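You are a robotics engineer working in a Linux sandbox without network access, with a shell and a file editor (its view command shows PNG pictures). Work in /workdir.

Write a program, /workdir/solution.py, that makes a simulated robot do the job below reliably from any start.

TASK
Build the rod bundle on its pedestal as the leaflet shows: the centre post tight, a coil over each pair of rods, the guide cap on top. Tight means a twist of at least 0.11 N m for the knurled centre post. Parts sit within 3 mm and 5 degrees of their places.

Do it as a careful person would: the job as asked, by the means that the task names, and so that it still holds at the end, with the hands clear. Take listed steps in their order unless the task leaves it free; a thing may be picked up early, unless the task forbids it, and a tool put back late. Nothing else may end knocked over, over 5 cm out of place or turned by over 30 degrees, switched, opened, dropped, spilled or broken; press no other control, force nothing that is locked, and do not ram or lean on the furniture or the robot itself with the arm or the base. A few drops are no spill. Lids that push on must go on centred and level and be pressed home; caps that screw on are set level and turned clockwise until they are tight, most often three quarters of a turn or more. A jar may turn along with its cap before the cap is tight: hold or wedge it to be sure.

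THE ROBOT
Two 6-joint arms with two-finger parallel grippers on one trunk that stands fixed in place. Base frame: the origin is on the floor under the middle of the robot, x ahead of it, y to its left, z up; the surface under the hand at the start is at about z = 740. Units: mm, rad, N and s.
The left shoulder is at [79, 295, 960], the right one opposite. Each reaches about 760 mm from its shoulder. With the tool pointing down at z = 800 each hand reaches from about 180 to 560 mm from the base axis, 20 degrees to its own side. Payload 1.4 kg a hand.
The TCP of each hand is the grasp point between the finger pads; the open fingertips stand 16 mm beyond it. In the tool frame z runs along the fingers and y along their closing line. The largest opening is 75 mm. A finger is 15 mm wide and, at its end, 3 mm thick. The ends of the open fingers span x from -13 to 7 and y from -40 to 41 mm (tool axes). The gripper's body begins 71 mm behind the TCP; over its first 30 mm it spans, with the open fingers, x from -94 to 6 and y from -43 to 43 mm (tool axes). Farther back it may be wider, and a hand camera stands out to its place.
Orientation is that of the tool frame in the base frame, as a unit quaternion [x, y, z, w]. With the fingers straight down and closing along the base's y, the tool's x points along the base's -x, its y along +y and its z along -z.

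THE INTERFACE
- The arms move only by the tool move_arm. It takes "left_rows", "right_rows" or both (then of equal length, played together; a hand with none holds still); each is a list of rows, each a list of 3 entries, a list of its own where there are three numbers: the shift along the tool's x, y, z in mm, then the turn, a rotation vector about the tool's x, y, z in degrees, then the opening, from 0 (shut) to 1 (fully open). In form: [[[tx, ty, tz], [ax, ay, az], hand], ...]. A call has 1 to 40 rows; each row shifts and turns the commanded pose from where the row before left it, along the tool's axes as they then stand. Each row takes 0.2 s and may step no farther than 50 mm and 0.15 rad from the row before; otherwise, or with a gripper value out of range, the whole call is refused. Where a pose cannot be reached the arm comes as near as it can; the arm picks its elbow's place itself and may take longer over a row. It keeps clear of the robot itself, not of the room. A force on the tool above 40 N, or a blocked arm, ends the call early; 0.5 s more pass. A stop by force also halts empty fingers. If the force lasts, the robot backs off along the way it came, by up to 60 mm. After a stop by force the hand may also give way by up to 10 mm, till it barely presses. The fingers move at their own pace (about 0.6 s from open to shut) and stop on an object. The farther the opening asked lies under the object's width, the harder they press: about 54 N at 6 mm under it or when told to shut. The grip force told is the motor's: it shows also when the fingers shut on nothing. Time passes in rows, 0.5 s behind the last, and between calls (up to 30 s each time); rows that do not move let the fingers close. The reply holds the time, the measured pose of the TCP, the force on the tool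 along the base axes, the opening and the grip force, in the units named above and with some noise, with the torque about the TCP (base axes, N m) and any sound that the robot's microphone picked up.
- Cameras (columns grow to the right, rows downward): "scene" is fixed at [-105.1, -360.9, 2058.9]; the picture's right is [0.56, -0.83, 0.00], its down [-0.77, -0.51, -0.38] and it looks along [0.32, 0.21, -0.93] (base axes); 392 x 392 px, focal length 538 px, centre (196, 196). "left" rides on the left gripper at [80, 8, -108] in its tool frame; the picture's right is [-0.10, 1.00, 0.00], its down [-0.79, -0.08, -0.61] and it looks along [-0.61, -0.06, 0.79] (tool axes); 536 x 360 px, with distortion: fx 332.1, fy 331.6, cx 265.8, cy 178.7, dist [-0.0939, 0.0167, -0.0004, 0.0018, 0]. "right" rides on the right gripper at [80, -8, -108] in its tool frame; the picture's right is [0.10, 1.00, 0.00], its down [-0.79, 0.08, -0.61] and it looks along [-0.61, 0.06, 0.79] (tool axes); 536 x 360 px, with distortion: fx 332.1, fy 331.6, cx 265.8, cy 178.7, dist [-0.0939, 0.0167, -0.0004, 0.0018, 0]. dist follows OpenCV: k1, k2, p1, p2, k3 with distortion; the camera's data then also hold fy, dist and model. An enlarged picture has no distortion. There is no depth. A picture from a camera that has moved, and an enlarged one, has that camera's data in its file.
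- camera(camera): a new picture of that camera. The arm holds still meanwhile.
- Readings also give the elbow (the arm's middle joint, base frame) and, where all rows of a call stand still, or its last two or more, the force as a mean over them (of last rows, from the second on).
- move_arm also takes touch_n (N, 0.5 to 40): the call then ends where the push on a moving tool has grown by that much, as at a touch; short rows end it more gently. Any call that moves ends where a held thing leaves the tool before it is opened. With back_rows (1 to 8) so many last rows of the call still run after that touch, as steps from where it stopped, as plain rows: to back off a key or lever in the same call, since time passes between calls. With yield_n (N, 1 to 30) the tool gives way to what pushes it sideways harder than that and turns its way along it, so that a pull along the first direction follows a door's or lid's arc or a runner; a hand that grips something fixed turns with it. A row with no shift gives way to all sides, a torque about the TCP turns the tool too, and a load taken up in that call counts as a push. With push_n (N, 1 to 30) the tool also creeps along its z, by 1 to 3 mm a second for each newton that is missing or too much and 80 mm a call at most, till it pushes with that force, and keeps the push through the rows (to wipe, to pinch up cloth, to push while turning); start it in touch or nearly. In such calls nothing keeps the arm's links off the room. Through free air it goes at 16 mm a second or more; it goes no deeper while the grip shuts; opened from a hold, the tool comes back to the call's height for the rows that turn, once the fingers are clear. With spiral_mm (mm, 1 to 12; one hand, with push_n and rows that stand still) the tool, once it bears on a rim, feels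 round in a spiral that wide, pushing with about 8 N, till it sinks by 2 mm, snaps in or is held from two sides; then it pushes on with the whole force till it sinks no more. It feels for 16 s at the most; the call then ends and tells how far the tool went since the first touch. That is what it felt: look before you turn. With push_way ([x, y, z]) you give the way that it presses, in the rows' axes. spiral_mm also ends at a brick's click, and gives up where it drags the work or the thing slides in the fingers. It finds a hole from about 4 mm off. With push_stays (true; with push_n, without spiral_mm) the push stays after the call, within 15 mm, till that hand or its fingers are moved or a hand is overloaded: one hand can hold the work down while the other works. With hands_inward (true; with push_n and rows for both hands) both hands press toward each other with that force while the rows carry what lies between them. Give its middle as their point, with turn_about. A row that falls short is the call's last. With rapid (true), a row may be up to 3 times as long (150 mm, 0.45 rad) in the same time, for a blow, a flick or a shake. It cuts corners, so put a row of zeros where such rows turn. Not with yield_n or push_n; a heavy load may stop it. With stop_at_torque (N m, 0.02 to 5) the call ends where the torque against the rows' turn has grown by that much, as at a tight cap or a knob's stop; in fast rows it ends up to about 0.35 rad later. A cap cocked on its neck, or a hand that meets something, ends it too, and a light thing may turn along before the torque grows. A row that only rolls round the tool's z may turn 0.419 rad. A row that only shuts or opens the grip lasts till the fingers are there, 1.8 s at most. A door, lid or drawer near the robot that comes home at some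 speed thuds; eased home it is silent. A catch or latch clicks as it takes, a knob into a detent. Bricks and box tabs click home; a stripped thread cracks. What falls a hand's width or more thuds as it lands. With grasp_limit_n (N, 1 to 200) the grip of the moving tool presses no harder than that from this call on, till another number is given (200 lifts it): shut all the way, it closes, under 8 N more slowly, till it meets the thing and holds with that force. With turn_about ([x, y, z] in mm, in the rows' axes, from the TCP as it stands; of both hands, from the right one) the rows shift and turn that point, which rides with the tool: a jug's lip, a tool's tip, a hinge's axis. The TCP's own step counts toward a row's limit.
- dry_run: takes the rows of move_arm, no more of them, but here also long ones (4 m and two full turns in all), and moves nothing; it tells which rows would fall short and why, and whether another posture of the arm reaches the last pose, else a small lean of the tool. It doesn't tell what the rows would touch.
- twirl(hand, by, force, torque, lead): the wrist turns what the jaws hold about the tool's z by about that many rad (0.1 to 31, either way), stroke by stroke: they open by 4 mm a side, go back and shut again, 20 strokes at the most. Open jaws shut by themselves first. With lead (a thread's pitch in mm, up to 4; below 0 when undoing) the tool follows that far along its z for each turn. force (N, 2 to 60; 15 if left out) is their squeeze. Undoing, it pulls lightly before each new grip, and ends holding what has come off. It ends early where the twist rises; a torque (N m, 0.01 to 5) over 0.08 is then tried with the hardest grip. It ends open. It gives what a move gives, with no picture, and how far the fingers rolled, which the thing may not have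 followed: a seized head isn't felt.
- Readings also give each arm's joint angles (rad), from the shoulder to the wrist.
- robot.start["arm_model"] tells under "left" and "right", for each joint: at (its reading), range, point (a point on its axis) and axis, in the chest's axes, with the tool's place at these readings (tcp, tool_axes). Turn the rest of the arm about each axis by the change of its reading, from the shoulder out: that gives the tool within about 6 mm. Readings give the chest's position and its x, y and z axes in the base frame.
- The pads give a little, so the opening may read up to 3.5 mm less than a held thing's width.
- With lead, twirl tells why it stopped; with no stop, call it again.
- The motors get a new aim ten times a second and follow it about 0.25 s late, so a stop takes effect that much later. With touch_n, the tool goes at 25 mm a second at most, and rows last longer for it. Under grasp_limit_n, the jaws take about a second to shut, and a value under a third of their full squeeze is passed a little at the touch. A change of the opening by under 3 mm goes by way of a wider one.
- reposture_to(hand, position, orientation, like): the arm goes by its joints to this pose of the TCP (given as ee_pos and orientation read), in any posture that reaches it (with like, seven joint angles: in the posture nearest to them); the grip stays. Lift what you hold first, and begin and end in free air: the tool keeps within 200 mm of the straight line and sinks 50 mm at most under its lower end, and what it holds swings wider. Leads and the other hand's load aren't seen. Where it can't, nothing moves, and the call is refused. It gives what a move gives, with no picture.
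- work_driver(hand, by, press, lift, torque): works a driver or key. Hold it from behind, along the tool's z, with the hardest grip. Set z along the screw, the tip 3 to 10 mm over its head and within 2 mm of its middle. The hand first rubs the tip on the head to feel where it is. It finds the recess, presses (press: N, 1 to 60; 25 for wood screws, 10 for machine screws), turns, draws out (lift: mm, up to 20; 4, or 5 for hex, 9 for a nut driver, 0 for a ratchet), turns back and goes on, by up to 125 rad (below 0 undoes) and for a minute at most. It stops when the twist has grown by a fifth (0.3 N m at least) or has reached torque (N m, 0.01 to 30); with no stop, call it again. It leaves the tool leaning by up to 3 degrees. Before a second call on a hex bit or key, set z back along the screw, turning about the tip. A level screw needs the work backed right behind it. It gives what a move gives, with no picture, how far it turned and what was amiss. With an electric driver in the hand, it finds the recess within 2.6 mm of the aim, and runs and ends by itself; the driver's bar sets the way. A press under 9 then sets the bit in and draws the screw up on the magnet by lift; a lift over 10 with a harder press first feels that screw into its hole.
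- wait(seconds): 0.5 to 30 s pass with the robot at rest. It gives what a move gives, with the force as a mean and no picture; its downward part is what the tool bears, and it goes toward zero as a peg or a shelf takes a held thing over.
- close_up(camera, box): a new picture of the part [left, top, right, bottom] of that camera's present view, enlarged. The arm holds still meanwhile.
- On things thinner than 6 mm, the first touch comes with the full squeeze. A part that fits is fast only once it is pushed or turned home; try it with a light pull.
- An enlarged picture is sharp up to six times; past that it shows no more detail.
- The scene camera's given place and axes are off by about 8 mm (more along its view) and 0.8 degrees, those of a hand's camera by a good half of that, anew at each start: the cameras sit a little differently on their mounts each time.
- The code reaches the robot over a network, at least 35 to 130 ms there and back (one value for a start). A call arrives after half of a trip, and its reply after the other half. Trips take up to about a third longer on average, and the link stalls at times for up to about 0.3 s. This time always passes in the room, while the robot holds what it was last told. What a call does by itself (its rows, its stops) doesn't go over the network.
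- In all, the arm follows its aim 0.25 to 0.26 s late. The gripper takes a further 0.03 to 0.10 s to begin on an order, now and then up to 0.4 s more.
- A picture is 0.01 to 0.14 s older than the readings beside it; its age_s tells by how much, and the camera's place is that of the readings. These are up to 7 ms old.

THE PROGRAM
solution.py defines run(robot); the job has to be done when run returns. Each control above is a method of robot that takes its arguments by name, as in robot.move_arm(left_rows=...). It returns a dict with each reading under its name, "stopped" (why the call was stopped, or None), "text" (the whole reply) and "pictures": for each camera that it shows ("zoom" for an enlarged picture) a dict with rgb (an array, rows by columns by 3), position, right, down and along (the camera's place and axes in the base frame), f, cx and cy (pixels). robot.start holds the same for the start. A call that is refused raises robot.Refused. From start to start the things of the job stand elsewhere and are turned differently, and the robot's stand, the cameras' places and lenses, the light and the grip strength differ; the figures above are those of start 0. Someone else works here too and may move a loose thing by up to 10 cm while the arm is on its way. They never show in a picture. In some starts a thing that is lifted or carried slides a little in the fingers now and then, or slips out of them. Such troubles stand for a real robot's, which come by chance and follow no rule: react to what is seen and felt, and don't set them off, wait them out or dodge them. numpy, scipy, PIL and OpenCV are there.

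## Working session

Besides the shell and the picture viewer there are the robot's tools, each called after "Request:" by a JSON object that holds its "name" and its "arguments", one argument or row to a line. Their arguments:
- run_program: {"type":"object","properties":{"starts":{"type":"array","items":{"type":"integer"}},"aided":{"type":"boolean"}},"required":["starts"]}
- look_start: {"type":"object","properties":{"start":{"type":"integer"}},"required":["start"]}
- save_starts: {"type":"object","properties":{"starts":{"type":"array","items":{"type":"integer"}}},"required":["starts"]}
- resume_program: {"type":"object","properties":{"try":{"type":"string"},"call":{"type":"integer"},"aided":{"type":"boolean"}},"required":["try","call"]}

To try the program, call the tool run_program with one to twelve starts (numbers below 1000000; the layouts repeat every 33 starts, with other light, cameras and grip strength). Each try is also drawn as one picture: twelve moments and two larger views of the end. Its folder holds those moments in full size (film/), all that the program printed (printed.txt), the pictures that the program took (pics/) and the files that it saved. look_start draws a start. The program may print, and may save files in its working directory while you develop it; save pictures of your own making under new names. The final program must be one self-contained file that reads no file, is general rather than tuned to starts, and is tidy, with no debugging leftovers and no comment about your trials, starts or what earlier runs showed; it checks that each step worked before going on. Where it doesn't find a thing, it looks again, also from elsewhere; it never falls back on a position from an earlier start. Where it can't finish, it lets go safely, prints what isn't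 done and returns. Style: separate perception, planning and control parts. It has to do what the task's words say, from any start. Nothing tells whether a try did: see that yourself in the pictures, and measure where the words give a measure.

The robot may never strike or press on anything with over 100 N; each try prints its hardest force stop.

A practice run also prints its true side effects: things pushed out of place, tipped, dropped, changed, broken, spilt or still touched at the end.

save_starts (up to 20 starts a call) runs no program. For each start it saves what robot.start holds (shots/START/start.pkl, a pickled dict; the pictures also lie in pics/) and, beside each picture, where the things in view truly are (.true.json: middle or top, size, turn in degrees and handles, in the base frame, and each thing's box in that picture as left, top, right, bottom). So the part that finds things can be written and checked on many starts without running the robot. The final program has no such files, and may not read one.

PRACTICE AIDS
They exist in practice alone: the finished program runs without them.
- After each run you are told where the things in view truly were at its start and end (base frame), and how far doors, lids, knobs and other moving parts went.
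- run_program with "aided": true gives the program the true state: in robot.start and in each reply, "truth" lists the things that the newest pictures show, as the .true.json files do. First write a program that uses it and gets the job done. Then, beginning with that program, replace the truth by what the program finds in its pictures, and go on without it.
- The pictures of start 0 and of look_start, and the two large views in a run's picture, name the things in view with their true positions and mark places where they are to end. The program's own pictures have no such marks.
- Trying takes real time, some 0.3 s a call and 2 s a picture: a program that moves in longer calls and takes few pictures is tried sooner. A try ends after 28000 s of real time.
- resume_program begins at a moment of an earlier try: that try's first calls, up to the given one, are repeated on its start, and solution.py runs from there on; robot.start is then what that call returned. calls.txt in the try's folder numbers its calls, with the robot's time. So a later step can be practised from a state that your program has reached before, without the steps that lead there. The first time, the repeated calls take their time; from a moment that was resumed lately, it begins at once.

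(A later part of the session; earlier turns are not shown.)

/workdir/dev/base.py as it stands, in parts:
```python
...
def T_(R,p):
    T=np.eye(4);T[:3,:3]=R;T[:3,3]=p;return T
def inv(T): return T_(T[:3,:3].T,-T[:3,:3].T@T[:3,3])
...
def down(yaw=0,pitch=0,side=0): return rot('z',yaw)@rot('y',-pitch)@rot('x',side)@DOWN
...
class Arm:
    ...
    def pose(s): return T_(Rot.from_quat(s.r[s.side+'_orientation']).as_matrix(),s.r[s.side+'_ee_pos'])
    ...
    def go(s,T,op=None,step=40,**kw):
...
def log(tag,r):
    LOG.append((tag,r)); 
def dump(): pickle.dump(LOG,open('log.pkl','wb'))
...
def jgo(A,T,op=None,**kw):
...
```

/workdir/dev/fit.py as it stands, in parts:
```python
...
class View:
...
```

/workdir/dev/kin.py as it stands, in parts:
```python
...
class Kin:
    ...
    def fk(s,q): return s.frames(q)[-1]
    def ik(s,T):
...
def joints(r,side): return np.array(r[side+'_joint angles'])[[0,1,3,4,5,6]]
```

View /workdir/v/a.png

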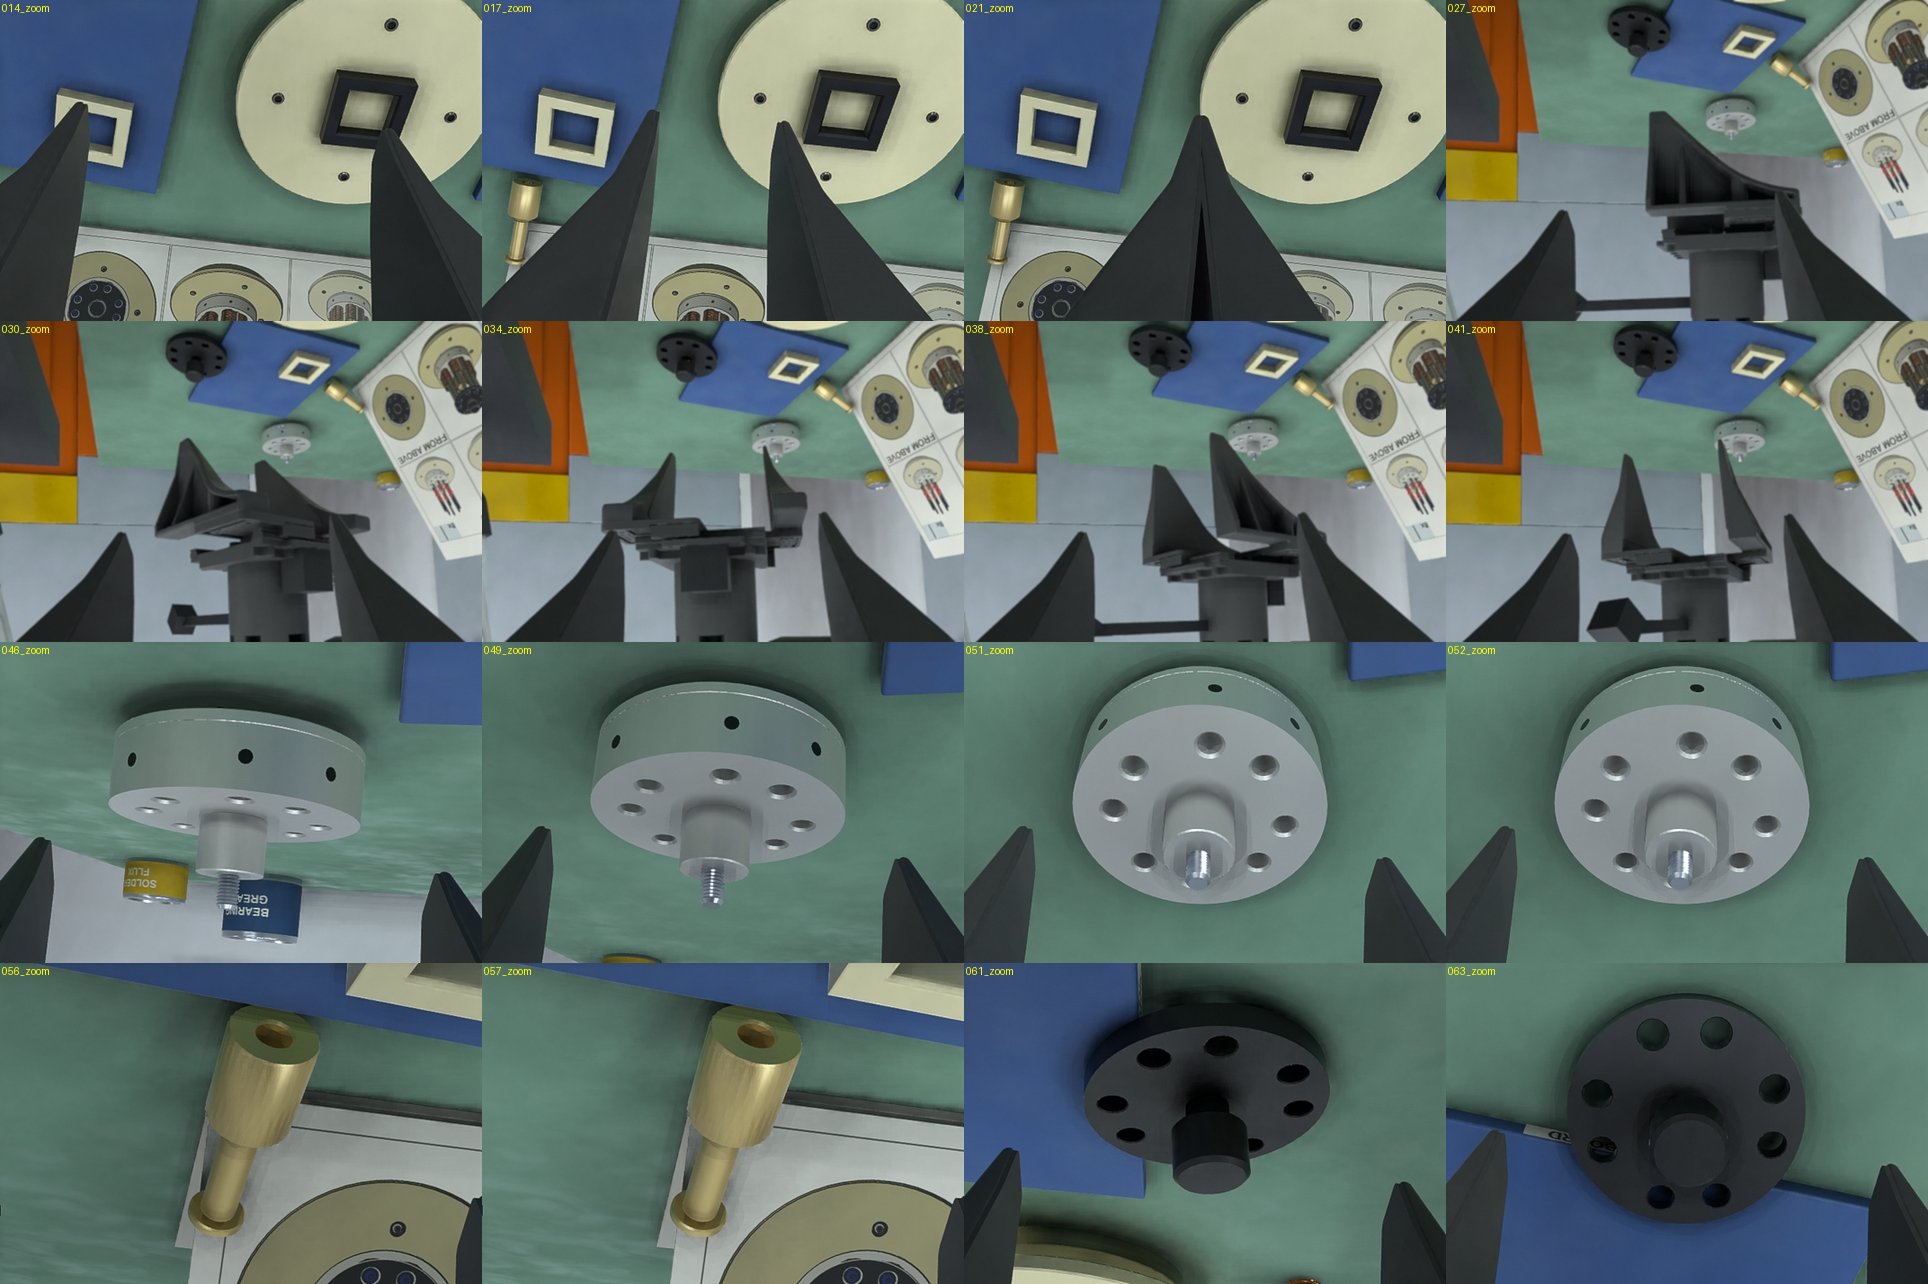

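```bash
cd /workdir && cat > dev/e5.py <<'E'
def run(robot):
    R=Arm(robot,'right');L=Arm(robot,'left')
    jgo(L,T_(down(),[300,400,1000]),1)
    k=Kin('right')
    for T in [T_(down(25,25),[430,-10,900]),T_(down(0,0),[280,-300,900])]:
        jgo(R,T); q0=k.ik(T)
        seq=list(np.arange(0,3.01,.25))+list(np.arange(2.75,-2.01,-.25))+[0,0,2,2,-1,-1,1,-.5,.5,0,0]
        for s in seq:
            qc=q0+np.radians(s)*np.array([1,1,-1,1,1,1])
            R.go(k.fk(qc)); log('s',dict(r=R.r,qc=qc,q0=q0,s=s))
        for i in range(3):
            R.r=robot.wait(seconds=2); log('s',dict(r=R.r,qc=qc,q0=q0,s=9))
    dump()
E
cat dev/base.py dev/kin.py dev/fit.py dev/e5.py > solution.py
```

```text
(no output)
```

Request:
{"name": "run_program", "arguments": {
  "starts": [12]
}}

```text
start 12: the program ran to its end; ended at 96 s after 97 calls; force stops 0; side effects: none; picture: runs/008_start12/film.png
truly, at the start (base frame, mm): rod collar middle [321.0, -191.0, 775.0], turned 68.0 degrees; blue-tipped rod middle [436.0, 262.0, 810.0], turned -90.0 degrees; blue-tipped rod middle [436.0, 224.0, 810.0], turned -90.0 degrees; blue-tipped rod middle [436.0, 186.0, 810.0], turned -90.0 degrees; blue-tipped rod middle [436.0, 148.0, 810.0], turned -90.0 degrees; blue-tipped rod middle [480.0, 262.0, 810.0], turned -90.0 degrees; blue-tipped rod middle [480.0, 224.0, 810.0], turned -90.0 degrees; blue-tipped rod middle [480.0, 186.0, 810.0], turned -90.0 degrees; blue-tipped rod middle [480.0, 148.0, 810.0], turned -90.0 degrees; tied copper coil middle [529.0, 235.0, 762.0], turned 76.0 degrees; tied copper coil middle [274.0, 217.0, 757.0], turned 155.0 degrees; tied copper coil middle [347.0, 367.0, 757.0], turned -97.0 degrees; tied copper coil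 middle [254.0, -62.0, 757.0], turned 57.0 degrees; guide cap middle [499.0, -340.0, 763.0], turned 47.0 degrees; knurled centre post middle [528.0, -125.0, 772.0], turned 124.0 degrees; setting pedestal middle [430.0, -10.0, 761.0], turned -90.0 degrees
truly, at the end (base frame, mm): rod collar middle [321.0, -191.0, 775.0], turned 68.0 degrees; blue-tipped rod middle [436.0, 262.0, 810.0], turned -90.0 degrees; blue-tipped rod middle [436.0, 224.0, 810.0], turned -90.0 degrees; blue-tipped rod middle [436.0, 186.0, 810.0], turned -90.0 degrees; blue-tipped rod middle [436.0, 148.0, 810.0], turned -90.0 degrees; blue-tipped rod middle [480.0, 262.0, 810.0], turned -90.0 degrees; blue-tipped rod middle [480.0, 224.0, 810.0], turned -90.0 degrees; blue-tipped rod middle [480.0, 186.0, 810.0], turned -90.0 degrees; blue-tipped rod middle [480.0, 148.0, 810.0], turned -90.0 degrees; tied copper coil middle [529.0, 235.0, 762.0], turned 76.0 degrees; tied copper coil middle [274.0, 217.0, 757.0], turned 155.0 degrees; tied copper coil middle [347.0, 367.0, 757.0], turned -97.0 degrees; tied copper coil middle [254.0, -62.0, 757.0], turned 57.0 degrees; guide cap middle [499.0, -340.0, 763.0], turned 47.0 degrees; knurled centre post middle [528.0, -125.0, 772.0], turned 124.0 degrees; collar board middle [418.0, -254.0, 749.0], turned -101.0 degrees
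```

```bash
cd /workdir && cat > dev/c3.py <<'E'
for f in ['base','kin','fit']: exec(open(f'dev/{f}.py').read())
k=Kin('right')
for t,d in pickle.load(open('runs/008_start12/log.pkl','rb'))[:52]:
    q=joints(d['r'],'right'); print('%5.2f'%d['s'],np.degrees(q-d['q0']),np.degrees(d['qc']-q),d['r']['right_wrist_force'],d['r']['t'])
E
python3 dev/c3.py
```

```text
 0.00 [ 0.21 -0.45  0.59 -0.   -0.58  0.29] [-0.21  0.45 -0.59  0.    0.58 -0.29] [-3.8, -2.0, -0.6] 4.5
 0.25 [ 0.32 -0.45  0.59 -0.   -0.58  0.29] [-0.07  0.7  -0.84  0.25  0.83 -0.04] [-2.4, -1.8, 0.6] 5.4
 0.50 [ 0.49 -0.22  0.53 -0.    0.05  0.4 ] [ 0.01  0.72 -1.03  0.5   0.45  0.1 ] [-5.4, -6.5, -1.7] 6.2
 0.75 [0.61 0.06 0.13 0.06 0.22 0.69] [ 0.14  0.69 -0.88  0.69  0.53  0.06] [-3.6, -4.1, -0.7] 7.1
 1.00 [ 0.84  0.23 -0.1   0.4   0.74  0.69] [ 0.16  0.77 -0.9   0.6   0.26  0.31] [-3.2, -4.4, -0.9] 7.9
 1.25 [ 1.01  0.23 -0.1   0.4   0.74  0.69] [ 0.24  1.02 -1.15  0.85  0.51  0.56] [0.6, -0.6, -0.3] 8.7
 1.50 [ 1.24  0.58 -0.62  0.86  0.85  1.26] [ 0.26  0.92 -0.88  0.64  0.65  0.24] [-3.3, -3.5, -0.9] 9.5
 1.75 [ 1.52  1.27 -1.42  1.49  1.31  1.61] [ 0.23  0.48 -0.33  0.26  0.44  0.14] [-6.4, -5.4, -1.3] 10.4
 2.00 [ 1.64  1.27 -1.48  1.49  1.31  1.61] [ 0.36  0.73 -0.52  0.51  0.69  0.39] [-1.6, -1.8, 0.6] 11.2
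 2.25 [ 2.04  1.67 -1.99  2.29  1.83  2.06] [ 0.21  0.58 -0.26 -0.04  0.42  0.19] [2.4, -0.1, -0.2] 12.1
 2.50 [ 2.21  1.67 -1.99  2.29  1.83  2.18] [ 0.29  0.83 -0.51  0.21  0.67  0.32] [-0.2, -1.5, -0.4] 12.9
 2.75 [ 2.61  1.84 -2.11  2.35  2.52  2.69] [ 0.14  0.91 -0.64  0.4   0.23  0.06] [-5.0, -5.1, -0.9] 13.8
 3.00 [ 2.73  2.07 -2.16  2.58  2.52  2.69] [ 0.27  0.93 -0.84  0.42  0.48  0.31] [-2.7, -4.3, -1.0] 14.6
 2.75 [ 2.73  2.07 -2.16  2.58  2.52  2.69] [ 0.02  0.68 -0.59  0.17  0.23  0.06] [-2.3, -3.6, 0.0] 15.4
 2.50 [ 2.5   2.07 -2.16  2.46  2.52  2.58] [ 0.    0.43 -0.34  0.04 -0.02 -0.08] [-0.8, -0.4, -0.3] 16.3
 2.25 [ 2.44  2.07 -2.16  2.46  2.52  2.58] [-0.19  0.18 -0.09 -0.21 -0.27 -0.33] [-0.1, -0.1, 1.2] 17.1
 2.00 [ 2.21  2.07 -2.11  1.95  2.06  2.06] [-0.21 -0.07  0.11  0.05 -0.06 -0.06] [1.6, 2.6, 0.9] 17.9
 1.75 [ 2.04  2.07 -2.11  2.06  2.06  2.01] [-0.29 -0.32  0.36 -0.31 -0.31 -0.26] [0.0, 0.9, -2.0] 18.8
 1.50 [ 1.7   2.07 -2.11  1.78  1.83  1.89] [-0.2  -0.57  0.61 -0.28 -0.33 -0.39] [1.4, 2.4, 1.2] 19.6
 1.25 [ 1.41  2.07 -1.7   1.66  1.43  1.38] [-0.16 -0.82  0.45 -0.41 -0.18 -0.13] [3.5, 2.8, -0.1] 20.4
 1.00 [ 1.29  1.95 -1.59  1.66  1.43  1.38] [-0.29 -0.95  0.59 -0.66 -0.43 -0.38] [2.1, 4.1, 0.4] 21.3
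 0.75 [ 1.12  1.44 -0.67  0.97  1.03  0.97] [-0.37 -0.69 -0.08 -0.22 -0.28 -0.22] [2.8, 3.7, 0.0] 22.1
 0.50 [ 0.84  1.38 -0.67  0.97  0.85  0.97] [-0.34 -0.88  0.17 -0.47 -0.35 -0.47] [2.7, 2.6, -0.6] 22.9
 0.25 [ 0.61  1.38 -0.67  0.97  0.74  0.8 ] [-0.36 -1.13  0.42 -0.72 -0.49 -0.55] [1.9, 2.1, -1.0] 23.8
 0.00 [0.32 0.75 0.01 0.06 0.51 0.29] [-0.32 -0.75 -0.01 -0.06 -0.51 -0.29] [4.4, 5.2, 0.9] 24.6
-0.25 [-0.08  0.64  0.01 -0.12  0.05 -0.23] [-0.17 -0.89  0.24 -0.13 -0.3  -0.02] [2.9, 3.9, 0.2] 25.6
-0.50 [-0.31  0.58  0.19 -0.34 -0.18 -0.23] [-0.19 -1.08  0.31 -0.16 -0.32 -0.27] [2.6, 2.6, -0.1] 26.4
-0.75 [-0.71  0.35  0.3  -0.34 -0.64 -0.63] [-0.04 -1.1   0.45 -0.41 -0.11 -0.12] [5.7, 5.7, -0.3] 27.3
-1.00 [-0.88  0.18  0.3  -0.4  -0.75 -0.8 ] [-0.12 -1.18  0.7  -0.6  -0.25 -0.2 ] [2.8, 3.7, 0.2] 28.2
-1.25 [-1.11 -0.45  0.99 -1.03 -1.15 -1.2 ] [-0.14 -0.8   0.26 -0.22 -0.1  -0.05] [4.1, 4.9, 0.4] 29.0
-1.50 [-1.28 -0.51  0.99 -1.03 -1.27 -1.32] [-0.22 -0.99  0.51 -0.47 -0.23 -0.18] [-0.5, 2.0, -0.9] 29.9
-1.75 [-1.51 -0.85  1.33 -1.2  -1.44 -1.43] [-0.24 -0.9   0.42 -0.55 -0.31 -0.32] [5.6, 5.4, 0.4] 30.7
-2.00 [-1.86 -0.91  1.39 -1.55 -2.07 -1.95] [-0.14 -1.09  0.61 -0.45  0.07 -0.05] [4.1, 2.3, 0.6] 31.5
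 0.00 [-0.31 -0.74  0.82 -0.4  -0.35 -0.34] [ 0.31  0.74 -0.82  0.4   0.35  0.34] [-6.0, -6.4, -1.6] 32.3
 0.00 [-0.31 -0.62  0.59 -0.34 -0.35 -0.34] [ 0.31  0.62 -0.59  0.34  0.35  0.34] [-3.2, -3.8, -1.3] 33.2
 2.00 [ 1.7   1.55 -1.59  1.66  1.66  1.66] [ 0.3   0.45 -0.41  0.34  0.34  0.34] [-0.3, -0.6, -0.5] 34.1
 2.00 [ 1.81  1.55 -1.59  1.66  1.66  1.66] [ 0.19  0.45 -0.41  0.34  0.34  0.34] [-2.3, -2.6, -0.9] 34.9
-1.00 [-0.77  0.06  0.99 -1.15 -0.87 -1.03] [-0.23 -1.06  0.01  0.15 -0.13  0.03] [1.5, 1.9, -0.7] 35.7
-1.00 [-0.77  0.06  0.99 -1.15 -0.75 -0.92] [-0.23 -1.06  0.01  0.15 -0.25 -0.08] [2.4, 1.9, -0.2] 36.5
 1.00 [ 0.61  0.46 -0.62  0.57  0.51  0.46] [ 0.39  0.54 -0.38  0.43  0.49  0.54] [-5.8, -5.2, -2.2] 37.4
-0.50 [-0.31  0.35  0.19 -0.34 -0.64 -0.4 ] [-0.19 -0.85  0.31 -0.16  0.14 -0.1 ] [4.4, 4.5, 0.5] 38.2
 0.50 [ 0.03  0.46 -0.27  0.4   0.05  0.29] [ 0.47  0.04 -0.23  0.1   0.45  0.21] [-2.4, -3.0, -1.3] 39.1
 0.00 [-0.08  0.35  0.13 -0.34 -0.18 -0.11] [ 0.08 -0.35 -0.13  0.34  0.18  0.11] [3.6, 2.0, 0.2] 39.9
 0.00 [-0.08  0.35  0.13 -0.34 -0.18  0.  ] [ 0.08 -0.35 -0.13  0.34  0.18 -0.  ] [2.7, 1.9, -0.6] 40.7
 9.00 [-0.08  0.35  0.13 -0.34 -0.18 -0.11] [ 0.08 -0.35 -0.13  0.34  0.18  0.11] [2.3, 1.4, 0.5] 43.3
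 9.00 [-0.08  0.35  0.19 -0.34 -0.18 -0.11] [ 0.08 -0.35 -0.19  0.34  0.18  0.11] [2.3, 1.8, 1.3] 45.9
 9.00 [-0.08  0.35  0.19 -0.34 -0.18 -0.11] [ 0.08 -0.35 -0.19  0.34  0.18  0.11] [2.2, 1.8, 0.9] 48.5
 0.00 [ 0.4   1.21 -1.32  0.25  0.53  0.57] [-0.4  -1.21  1.32 -0.25 -0.53 -0.57] [3.1, 0.6, 0.2] 52.2
 0.25 [ 0.4   1.21 -1.21  0.25  0.53  0.57] [-0.15 -0.96  0.96  0.   -0.28 -0.32] [2.2, 0.4, 0.1] 53.0
 0.50 [ 0.52  1.21 -1.21  0.31  0.58  0.57] [-0.02 -0.71  0.71  0.19 -0.08 -0.07] [2.5, 1.1, 1.2] 53.9
 0.75 [ 0.57  1.21 -1.21  0.53  0.58  0.57] [ 0.18 -0.46  0.46  0.22  0.17  0.18] [-0.1, 0.7, -0.3] 54.7
 1.00 [ 0.92  1.21 -1.21  0.71  0.93  0.92] [ 0.08 -0.21  0.21  0.29  0.07  0.08] [-0.6, -0.8, -1.1] 55.5
```

```bash
cd /workdir && cat > dev/e6.py <<'E'
def run(robot):
    R=Arm(robot,'right');L=Arm(robot,'left')
    jgo(L,T_(down(),[300,400,1000]),1)
    k=Kin('right'); rng=np.random.default_rng(0)
    def play(qs):
        pts=[R.cmd]+[k.fk(q) for q in qs]
        rows=sum([R.rows(a,b,1) for a,b in zip(pts,pts[1:])],[])
        R.r=robot.move_arm(right_rows=rows); R.cmd=pts[-1]
    for T in [T_(down(25,25),[430,-10,900]),T_(down(0,0),[280,-300,900])]:
        jgo(R,T); q0=k.ik(T)
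        up=T.copy();up[2,3]+=20; d=k.ik(up)-q0; sg=np.where(d>=0,1,-1)
        for mode in ['vert','j2','j2slow','j3fast','dither','dither2']:
            for i in range(8):
                Tt=T.copy(); Tt[:2,3]+=rng.uniform(-3,3,2); qc=k.ik(Tt)
                w=np.radians([.6,1.3,1.2,.9,.8,.7])
                if mode=='vert': qs=[qc+d*f for f in (1,1,.75,.5,.25,0)]
                if mode=='j2': qs=[qc+sg*w*2*f for f in (1,1,.66,.33,0)]
                if mode=='j2slow': qs=[qc+sg*w*2*f for f in (1,1,*np.linspace(.9,0,10))]
                if mode=='j3fast': qs=[qc+sg*w*3*f for f in (1,1,0)]
                if mode=='dither': qs=[qc+sg*w*f for f in (1.6,1.6,-1.4,-1.4,1.2,1.2,-1,-1,.8,.8,-.6,-.6,.4,.4,0)]
                if mode=='dither2': qs=[qc+sg*w*f for f in (2,-1.8,1.6,-1.4,1.2,-1,.8,-.6,.4,0)]
                play(qs); log(mode,dict(r=R.r,qc=qc,T=Tt,d=d))
    dump()
E
cat dev/base.py dev/kin.py dev/fit.py dev/e6.py > solution.py
cat > dev/c4.py <<'E'
import sys,glob
for f in ['base','kin','fit']: exec(open(f'dev/{f}.py').read())
k=Kin('right')
for f in sys.argv[1:]:
  L=pickle.load(open(f+'/log.pkl','rb'))
  for i in range(0,len(L),8):
    e=[];p=[];p2=[]
    for t,d in L[i:i+8]:
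        q=joints(d['r'],'right'); e.append(np.degrees(d['qc']-q)); p.append(d['r']['right_ee_pos']-d['T'][:3,3])
        p2.append((k.fk(q)@inv(d['T'])@np.r_[d['T'][:3,3]-[0,0,100],1])[:3]-d['T'][:3,3]+[0,0,100])
    print('%8s'%t,np.mean(e,0),np.std(e,0),np.mean(p,0),np.std(p,0),np.std(p2,0))
E
```

```text
(no output)
```

Request:
{"name": "run_program", "arguments": {
  "starts": [12,3]
}}

```text
start 12: the program ran to its end; ended at 244 s after 99 calls; force stops 0; side effects: none; picture: runs/009_start12/film.png
truly, at the start (base frame, mm): rod collar middle [321.0, -191.0, 775.0], turned 68.0 degrees; blue-tipped rod middle [436.0, 262.0, 810.0], turned -90.0 degrees; blue-tipped rod middle [436.0, 224.0, 810.0], turned -90.0 degrees; blue-tipped rod middle [436.0, 186.0, 810.0], turned -90.0 degrees; blue-tipped rod middle [436.0, 148.0, 810.0], turned -90.0 degrees; blue-tipped rod middle [480.0, 262.0, 810.0], turned -90.0 degrees; blue-tipped rod middle [480.0, 224.0, 810.0], turned -90.0 degrees; blue-tipped rod middle [480.0, 186.0, 810.0], turned -90.0 degrees; blue-tipped rod middle [480.0, 148.0, 810.0], turned -90.0 degrees; tied copper coil middle [529.0, 235.0, 762.0], turned 76.0 degrees; tied copper coil middle [274.0, 217.0, 757.0], turned 155.0 degrees; tied copper coil middle [347.0, 367.0, 757.0], turned -97.0 degrees; tied copper coil middle [254.0, -62.0, 757.0], turned 57.0 degrees; guide cap middle [499.0, -340.0, 763.0], turned 47.0 degrees; knurled centre post middle [528.0, -125.0, 772.0], turned 124.0 degrees; setting pedestal middle [430.0, -10.0, 761.0], turned -90.0 degrees
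truly, at the end (base frame, mm): rod collar middle [321.0, -191.0, 775.0], turned 68.0 degrees; blue-tipped rod middle [436.0, 262.0, 810.0], turned -90.0 degrees; blue-tipped rod middle [436.0, 224.0, 810.0], turned -90.0 degrees; blue-tipped rod middle [436.0, 186.0, 810.0], turned -90.0 degrees; blue-tipped rod middle [436.0, 148.0, 810.0], turned -90.0 degrees; blue-tipped rod middle [480.0, 262.0, 810.0], turned -90.0 degrees; blue-tipped rod middle [480.0, 224.0, 810.0], turned -90.0 degrees; blue-tipped rod middle [480.0, 186.0, 810.0], turned -90.0 degrees; blue-tipped rod middle [480.0, 148.0, 810.0], turned -90.0 degrees; tied copper coil middle [529.0, 235.0, 762.0], turned 76.0 degrees; tied copper coil middle [274.0, 217.0, 757.0], turned 155.0 degrees; tied copper coil middle [347.0, 367.0, 757.0], turned -97.0 degrees; tied copper coil middle [254.0, -62.0, 757.0], turned 57.0 degrees; guide cap middle [499.0, -340.0, 763.0], turned 47.0 degrees; knurled centre post middle [528.0, -125.0, 772.0], turned 124.0 degrees; collar board middle [418.0, -254.0, 749.0], turned -101.0 degrees

start 3: the program ran to its end; ended at 243 s after 99 calls; force stops 0; side effects: none; picture: runs/009_start3/film.png
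truly, at the start (base frame, mm): rod collar middle [315.0, -217.0, 780.0], turned 12.0 degrees; blue-tipped rod middle [386.0, 312.0, 810.0], turned -90.0 degrees; blue-tipped rod middle [386.0, 274.0, 810.0], turned -90.0 degrees; blue-tipped rod middle [386.0, 236.0, 810.0], turned -90.0 degrees; blue-tipped rod middle [386.0, 198.0, 810.0], turned -90.0 degrees; blue-tipped rod middle [430.0, 312.0, 810.0], turned -90.0 degrees; blue-tipped rod middle [430.0, 274.0, 810.0], turned -90.0 degrees; blue-tipped rod middle [430.0, 236.0, 810.0], turned -90.0 degrees; blue-tipped rod middle [430.0, 198.0, 810.0], turned -90.0 degrees; tied copper coil middle [410.0, 385.0, 750.0], turned -70.0 degrees; tied copper coil middle [296.0, 483.0, 757.0], turned 168.0 degrees; tied copper coil middle [363.0, 461.0, 757.0], turned -59.0 degrees; tied copper coil middle [217.0, -63.0, 757.0], turned 149.0 degrees; guide cap middle [479.0, -259.0, 765.0], turned -85.0 degrees; knurled centre post middle [215.0, 108.0, 772.0], turned -113.0 degrees; rod board middle [380.0, 255.0, 753.0], turned -90.0 degrees
truly, at the end (base frame, mm): rod collar middle [315.0, -217.0, 780.0], turned 12.0 degrees; blue-tipped rod middle [386.0, 312.0, 810.0], turned -90.0 degrees; blue-tipped rod middle [386.0, 274.0, 810.0], turned -90.0 degrees; blue-tipped rod middle [386.0, 236.0, 810.0], turned -90.0 degrees; blue-tipped rod middle [386.0, 198.0, 810.0], turned -90.0 degrees; blue-tipped rod middle [430.0, 312.0, 810.0], turned -90.0 degrees; blue-tipped rod middle [430.0, 274.0, 810.0], turned -90.0 degrees; blue-tipped rod middle [430.0, 236.0, 810.0], turned -90.0 degrees; blue-tipped rod middle [430.0, 198.0, 810.0], turned -90.0 degrees; tied copper coil middle [410.0, 385.0, 750.0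], turned -70.0 degrees; tied copper coil middle [296.0, 483.0, 757.0], turned 168.0 degrees; tied copper coil middle [363.0, 461.0, 757.0], turned -59.0 degrees; tied copper coil middle [217.0, -63.0, 757.0], turned 149.0 degrees; guide cap middle [479.0, -259.0, 765.0], turned -85.0 degrees; knurled centre post middle [215.0, 108.0, 772.0], turned -113.0 degrees; collar board middle [391.0, -191.0, 749.0], turned -85.0 degrees
```

```bash
cd /workdir && python3 dev/c4.py runs/009*
```

```text
    vert [-0.03  0.01  0.68 -0.59  0.51 -0.05] [0.11 0.33 0.14 0.15 0.09 0.13] [-0.48  2.13  3.05] [0.89 0.56 2.69] [1.24 0.69 2.76]
      j2 [-0.19  0.61  0.14 -0.08 -0.22 -0.19] [0.09 0.32 0.35 0.19 0.11 0.12] [0.11 1.46 5.5 ] [1.21 0.64 1.34] [1.33 0.81 1.15]
  j2slow [-0.03  0.55  0.3  -0.29 -0.2  -0.09] [0.14 0.17 0.33 0.32 0.13 0.04] [0.8  0.29 5.59] [0.76 0.77 0.64] [0.93 0.68 0.82]
  j3fast [ 0.04  0.44  1.08 -1.01 -0.08 -0.16] [0.24 0.25 0.51 0.41 0.19 0.2 ] [1.29 0.59 8.09] [1.02 1.36 1.21] [0.92 1.57 1.1 ]
  dither [ 0.41 -0.19  0.36 -0.47  0.24  0.35] [0.15 0.22 0.35 0.23 0.15 0.18] [ 1.4  -2.61 -0.15] [1.21 1.03 1.34] [1.24 1.22 1.13]
 dither2 [ 0.45 -0.59  0.93 -0.62  0.22  0.4 ] [0.14 0.23 0.3  0.19 0.14 0.19] [ 2.94 -1.81 -0.42] [0.99 1.22 1.68] [1.17 1.31 1.71]
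    vert [ 0.36 -0.43  1.34 -0.83 -0.41  0.36] [0.13 0.09 0.13 0.17 0.   0.18] [ 3.6  -2.84  3.66] [0.45 0.56 0.67] [0.62 0.61 0.7 ]
      j2 [ 0.13 -0.28  1.25 -0.67 -0.49 -0.  ] [0.21 0.24 0.23 0.08 0.08 0.17] [ 3.56 -1.95  3.53] [0.96 0.79 0.65] [0.91 0.82 0.61]
  j2slow [ 0.28 -0.27  0.81 -0.19 -0.44  0.11] [0.06 0.13 0.16 0.13 0.08 0.11] [ 3.71 -2.46  2.06] [0.46 0.44 0.65] [0.71 0.42 0.8 ]
  j3fast [ 0.47 -0.54  0.81  0.23 -0.44  0.38] [0.21 0.3  0.35 0.24 0.08 0.19] [ 4.89 -3.25  0.69] [1.45 0.87 0.94] [1.67 0.7  1.07]
  dither [ 0.69 -0.78  0.56  0.07 -0.09  0.58] [0.27 0.2  0.28 0.14 0.06 0.27] [ 2.6  -3.43 -0.85] [1.2  1.13 0.9 ] [1.12 1.15 0.86]
 dither2 [ 0.82 -0.76  0.4   0.19 -0.07  0.52] [0.22 0.1  0.21 0.19 0.11 0.21] [ 2.09 -3.83 -1.48] [0.62 0.84 0.66] [0.71 0.72 0.74]
    vert [-0.13  0.06  0.75 -0.72  0.18 -0.02] [0.1  0.3  0.08 0.12 0.1  0.13] [-0.55  1.94  3.9 ] [0.58 0.47 2.56] [0.79 0.59 2.35]
      j2 [-0.25  0.55  0.33 -0.29 -0.38 -0.28] [0.06 0.12 0.2  0.15 0.12 0.14] [0.08 1.63 5.91] [0.44 0.45 1.22] [0.67 0.5  1.05]
  j2slow [-0.04  0.51  0.51 -0.43 -0.13 -0.05] [0.1  0.14 0.34 0.27 0.12 0.13] [1.09 0.7  6.28] [0.74 0.58 0.62] [0.54 0.78 0.62]
  j3fast [ 0.18  0.32  1.01 -0.83 -0.08  0.02] [0.07 0.12 0.22 0.17 0.11 0.18] [2.25 0.04 6.97] [0.49 0.31 0.58] [0.45 0.67 0.71]
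  dither [ 0.29 -0.51  0.66 -0.71 -0.02  0.21] [0.05 0.11 0.22 0.18 0.16 0.13] [ 1.27 -2.2  -1.33] [0.95 0.79 1.44] [1.31 1.   1.44]
 dither2 [ 0.38 -0.46  0.66 -0.63  0.11  0.35] [0.03 0.16 0.19 0.13 0.09 0.07] [ 1.84 -2.15 -0.94] [0.64 0.52 0.69] [0.77 0.84 0.59]
    vert [ 0.29 -0.12  1.19 -0.8  -0.53  0.31] [0.11 0.07 0.06 0.1  0.   0.16] [ 3.26 -2.86  4.25] [0.35 0.5  0.26] [0.59 0.53 0.32]
      j2 [ 0.1  -0.06  1.09 -0.73 -0.51 -0.05] [0.12 0.1  0.12 0.07 0.08 0.18] [ 2.93 -1.98  4.06] [0.51 0.32 0.27] [0.48 0.27 0.25]
  j2slow [ 0.22 -0.15  0.93 -0.28 -0.53  0.06] [0.1  0.08 0.14 0.19 0.15 0.13] [ 3.82 -2.49  2.84] [0.19 0.26 0.59] [0.57 0.51 0.61]
  j3fast [ 0.26 -0.17  0.91 -0.33 -0.43  0.25] [0.16 0.13 0.08 0.14 0.12 0.16] [ 3.45 -2.51  2.74] [0.34 0.5  0.37] [0.6  0.59 0.33]
  dither [ 0.55 -0.7   0.53 -0.06 -0.15  0.34] [0.08 0.14 0.13 0.12 0.09 0.12] [ 1.92 -2.87 -0.64] [0.64 0.47 0.39] [1.   0.72 0.46]
 dither2 [ 0.65 -0.6   0.36  0.06 -0.2   0.4 ] [0.07 0.1  0.11 0.06 0.08 0.15] [ 1.64 -3.45 -0.85] [0.37 0.29 0.33] [0.46 0.23 0.31]
```

```bash
cd /workdir && cat > dev/g1.py <<'E'
for f in ['base','kin','fit']: exec(open(f'dev/{f}.py').read())
L=pickle.load(open('runs/007_start17/log.pkl','rb'))
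def up(im,s): return cv2.resize((255*np.clip(im/200.,0,1)**.55).astype('uint8'),None,fx=s,fy=s,interpolation=cv2.INTER_CUBIC)
ims=[]
for t,d in L:
    if t=='grip':
        v=View(d['z']['pictures']['zoom']); a=Arm.__new__(Arm);a.side='right';a.r=d['r']; T=inv(v.cam)@a.pose(); print(T[:3,3],v.f,T[:3,:3])
        ims.append(up(v.rgb,3)[250:1071,300:1250])
cv2.imwrite('v/a.png',np.hstack([ims[0],ims[4]])[:,:,::-1])
for t,d in L:
    if 'own' in t: print(t,d['r'][t[4:]+'_grip_width'])
E
python3 dev/g1.py
```

```text
[ -16.31 -100.3   326.61] 480.6 [[-1.   -0.04 -0.07]
 [ 0.07 -0.05 -1.  ]
 [ 0.04 -1.    0.05]]
[ -14.62 -103.67  326.83] 470.6 [[-0.67 -0.74 -0.07]
 [ 0.09  0.02 -1.  ]
 [ 0.73 -0.68  0.05]]
[ -12.43 -103.45  327.66] 466.3 [[ 0.05 -1.   -0.07]
 [ 0.05  0.08 -1.  ]
 [ 1.    0.04  0.06]]
[ -15.29 -100.41  325.46] 487.5 [[-0.75  0.66 -0.06]
 [ 0.01 -0.08 -1.  ]
 [-0.66 -0.75  0.05]]
[ -13.28 -103.1   326.35] 491.7 [[-0.24  0.97 -0.08]
 [-0.03 -0.09 -1.  ]
 [-0.97 -0.23  0.05]]
own_left 75.0
own_left 30.6
own_left 0.0
own_right 75.2
own_right 29.9
own_right 0.1
```

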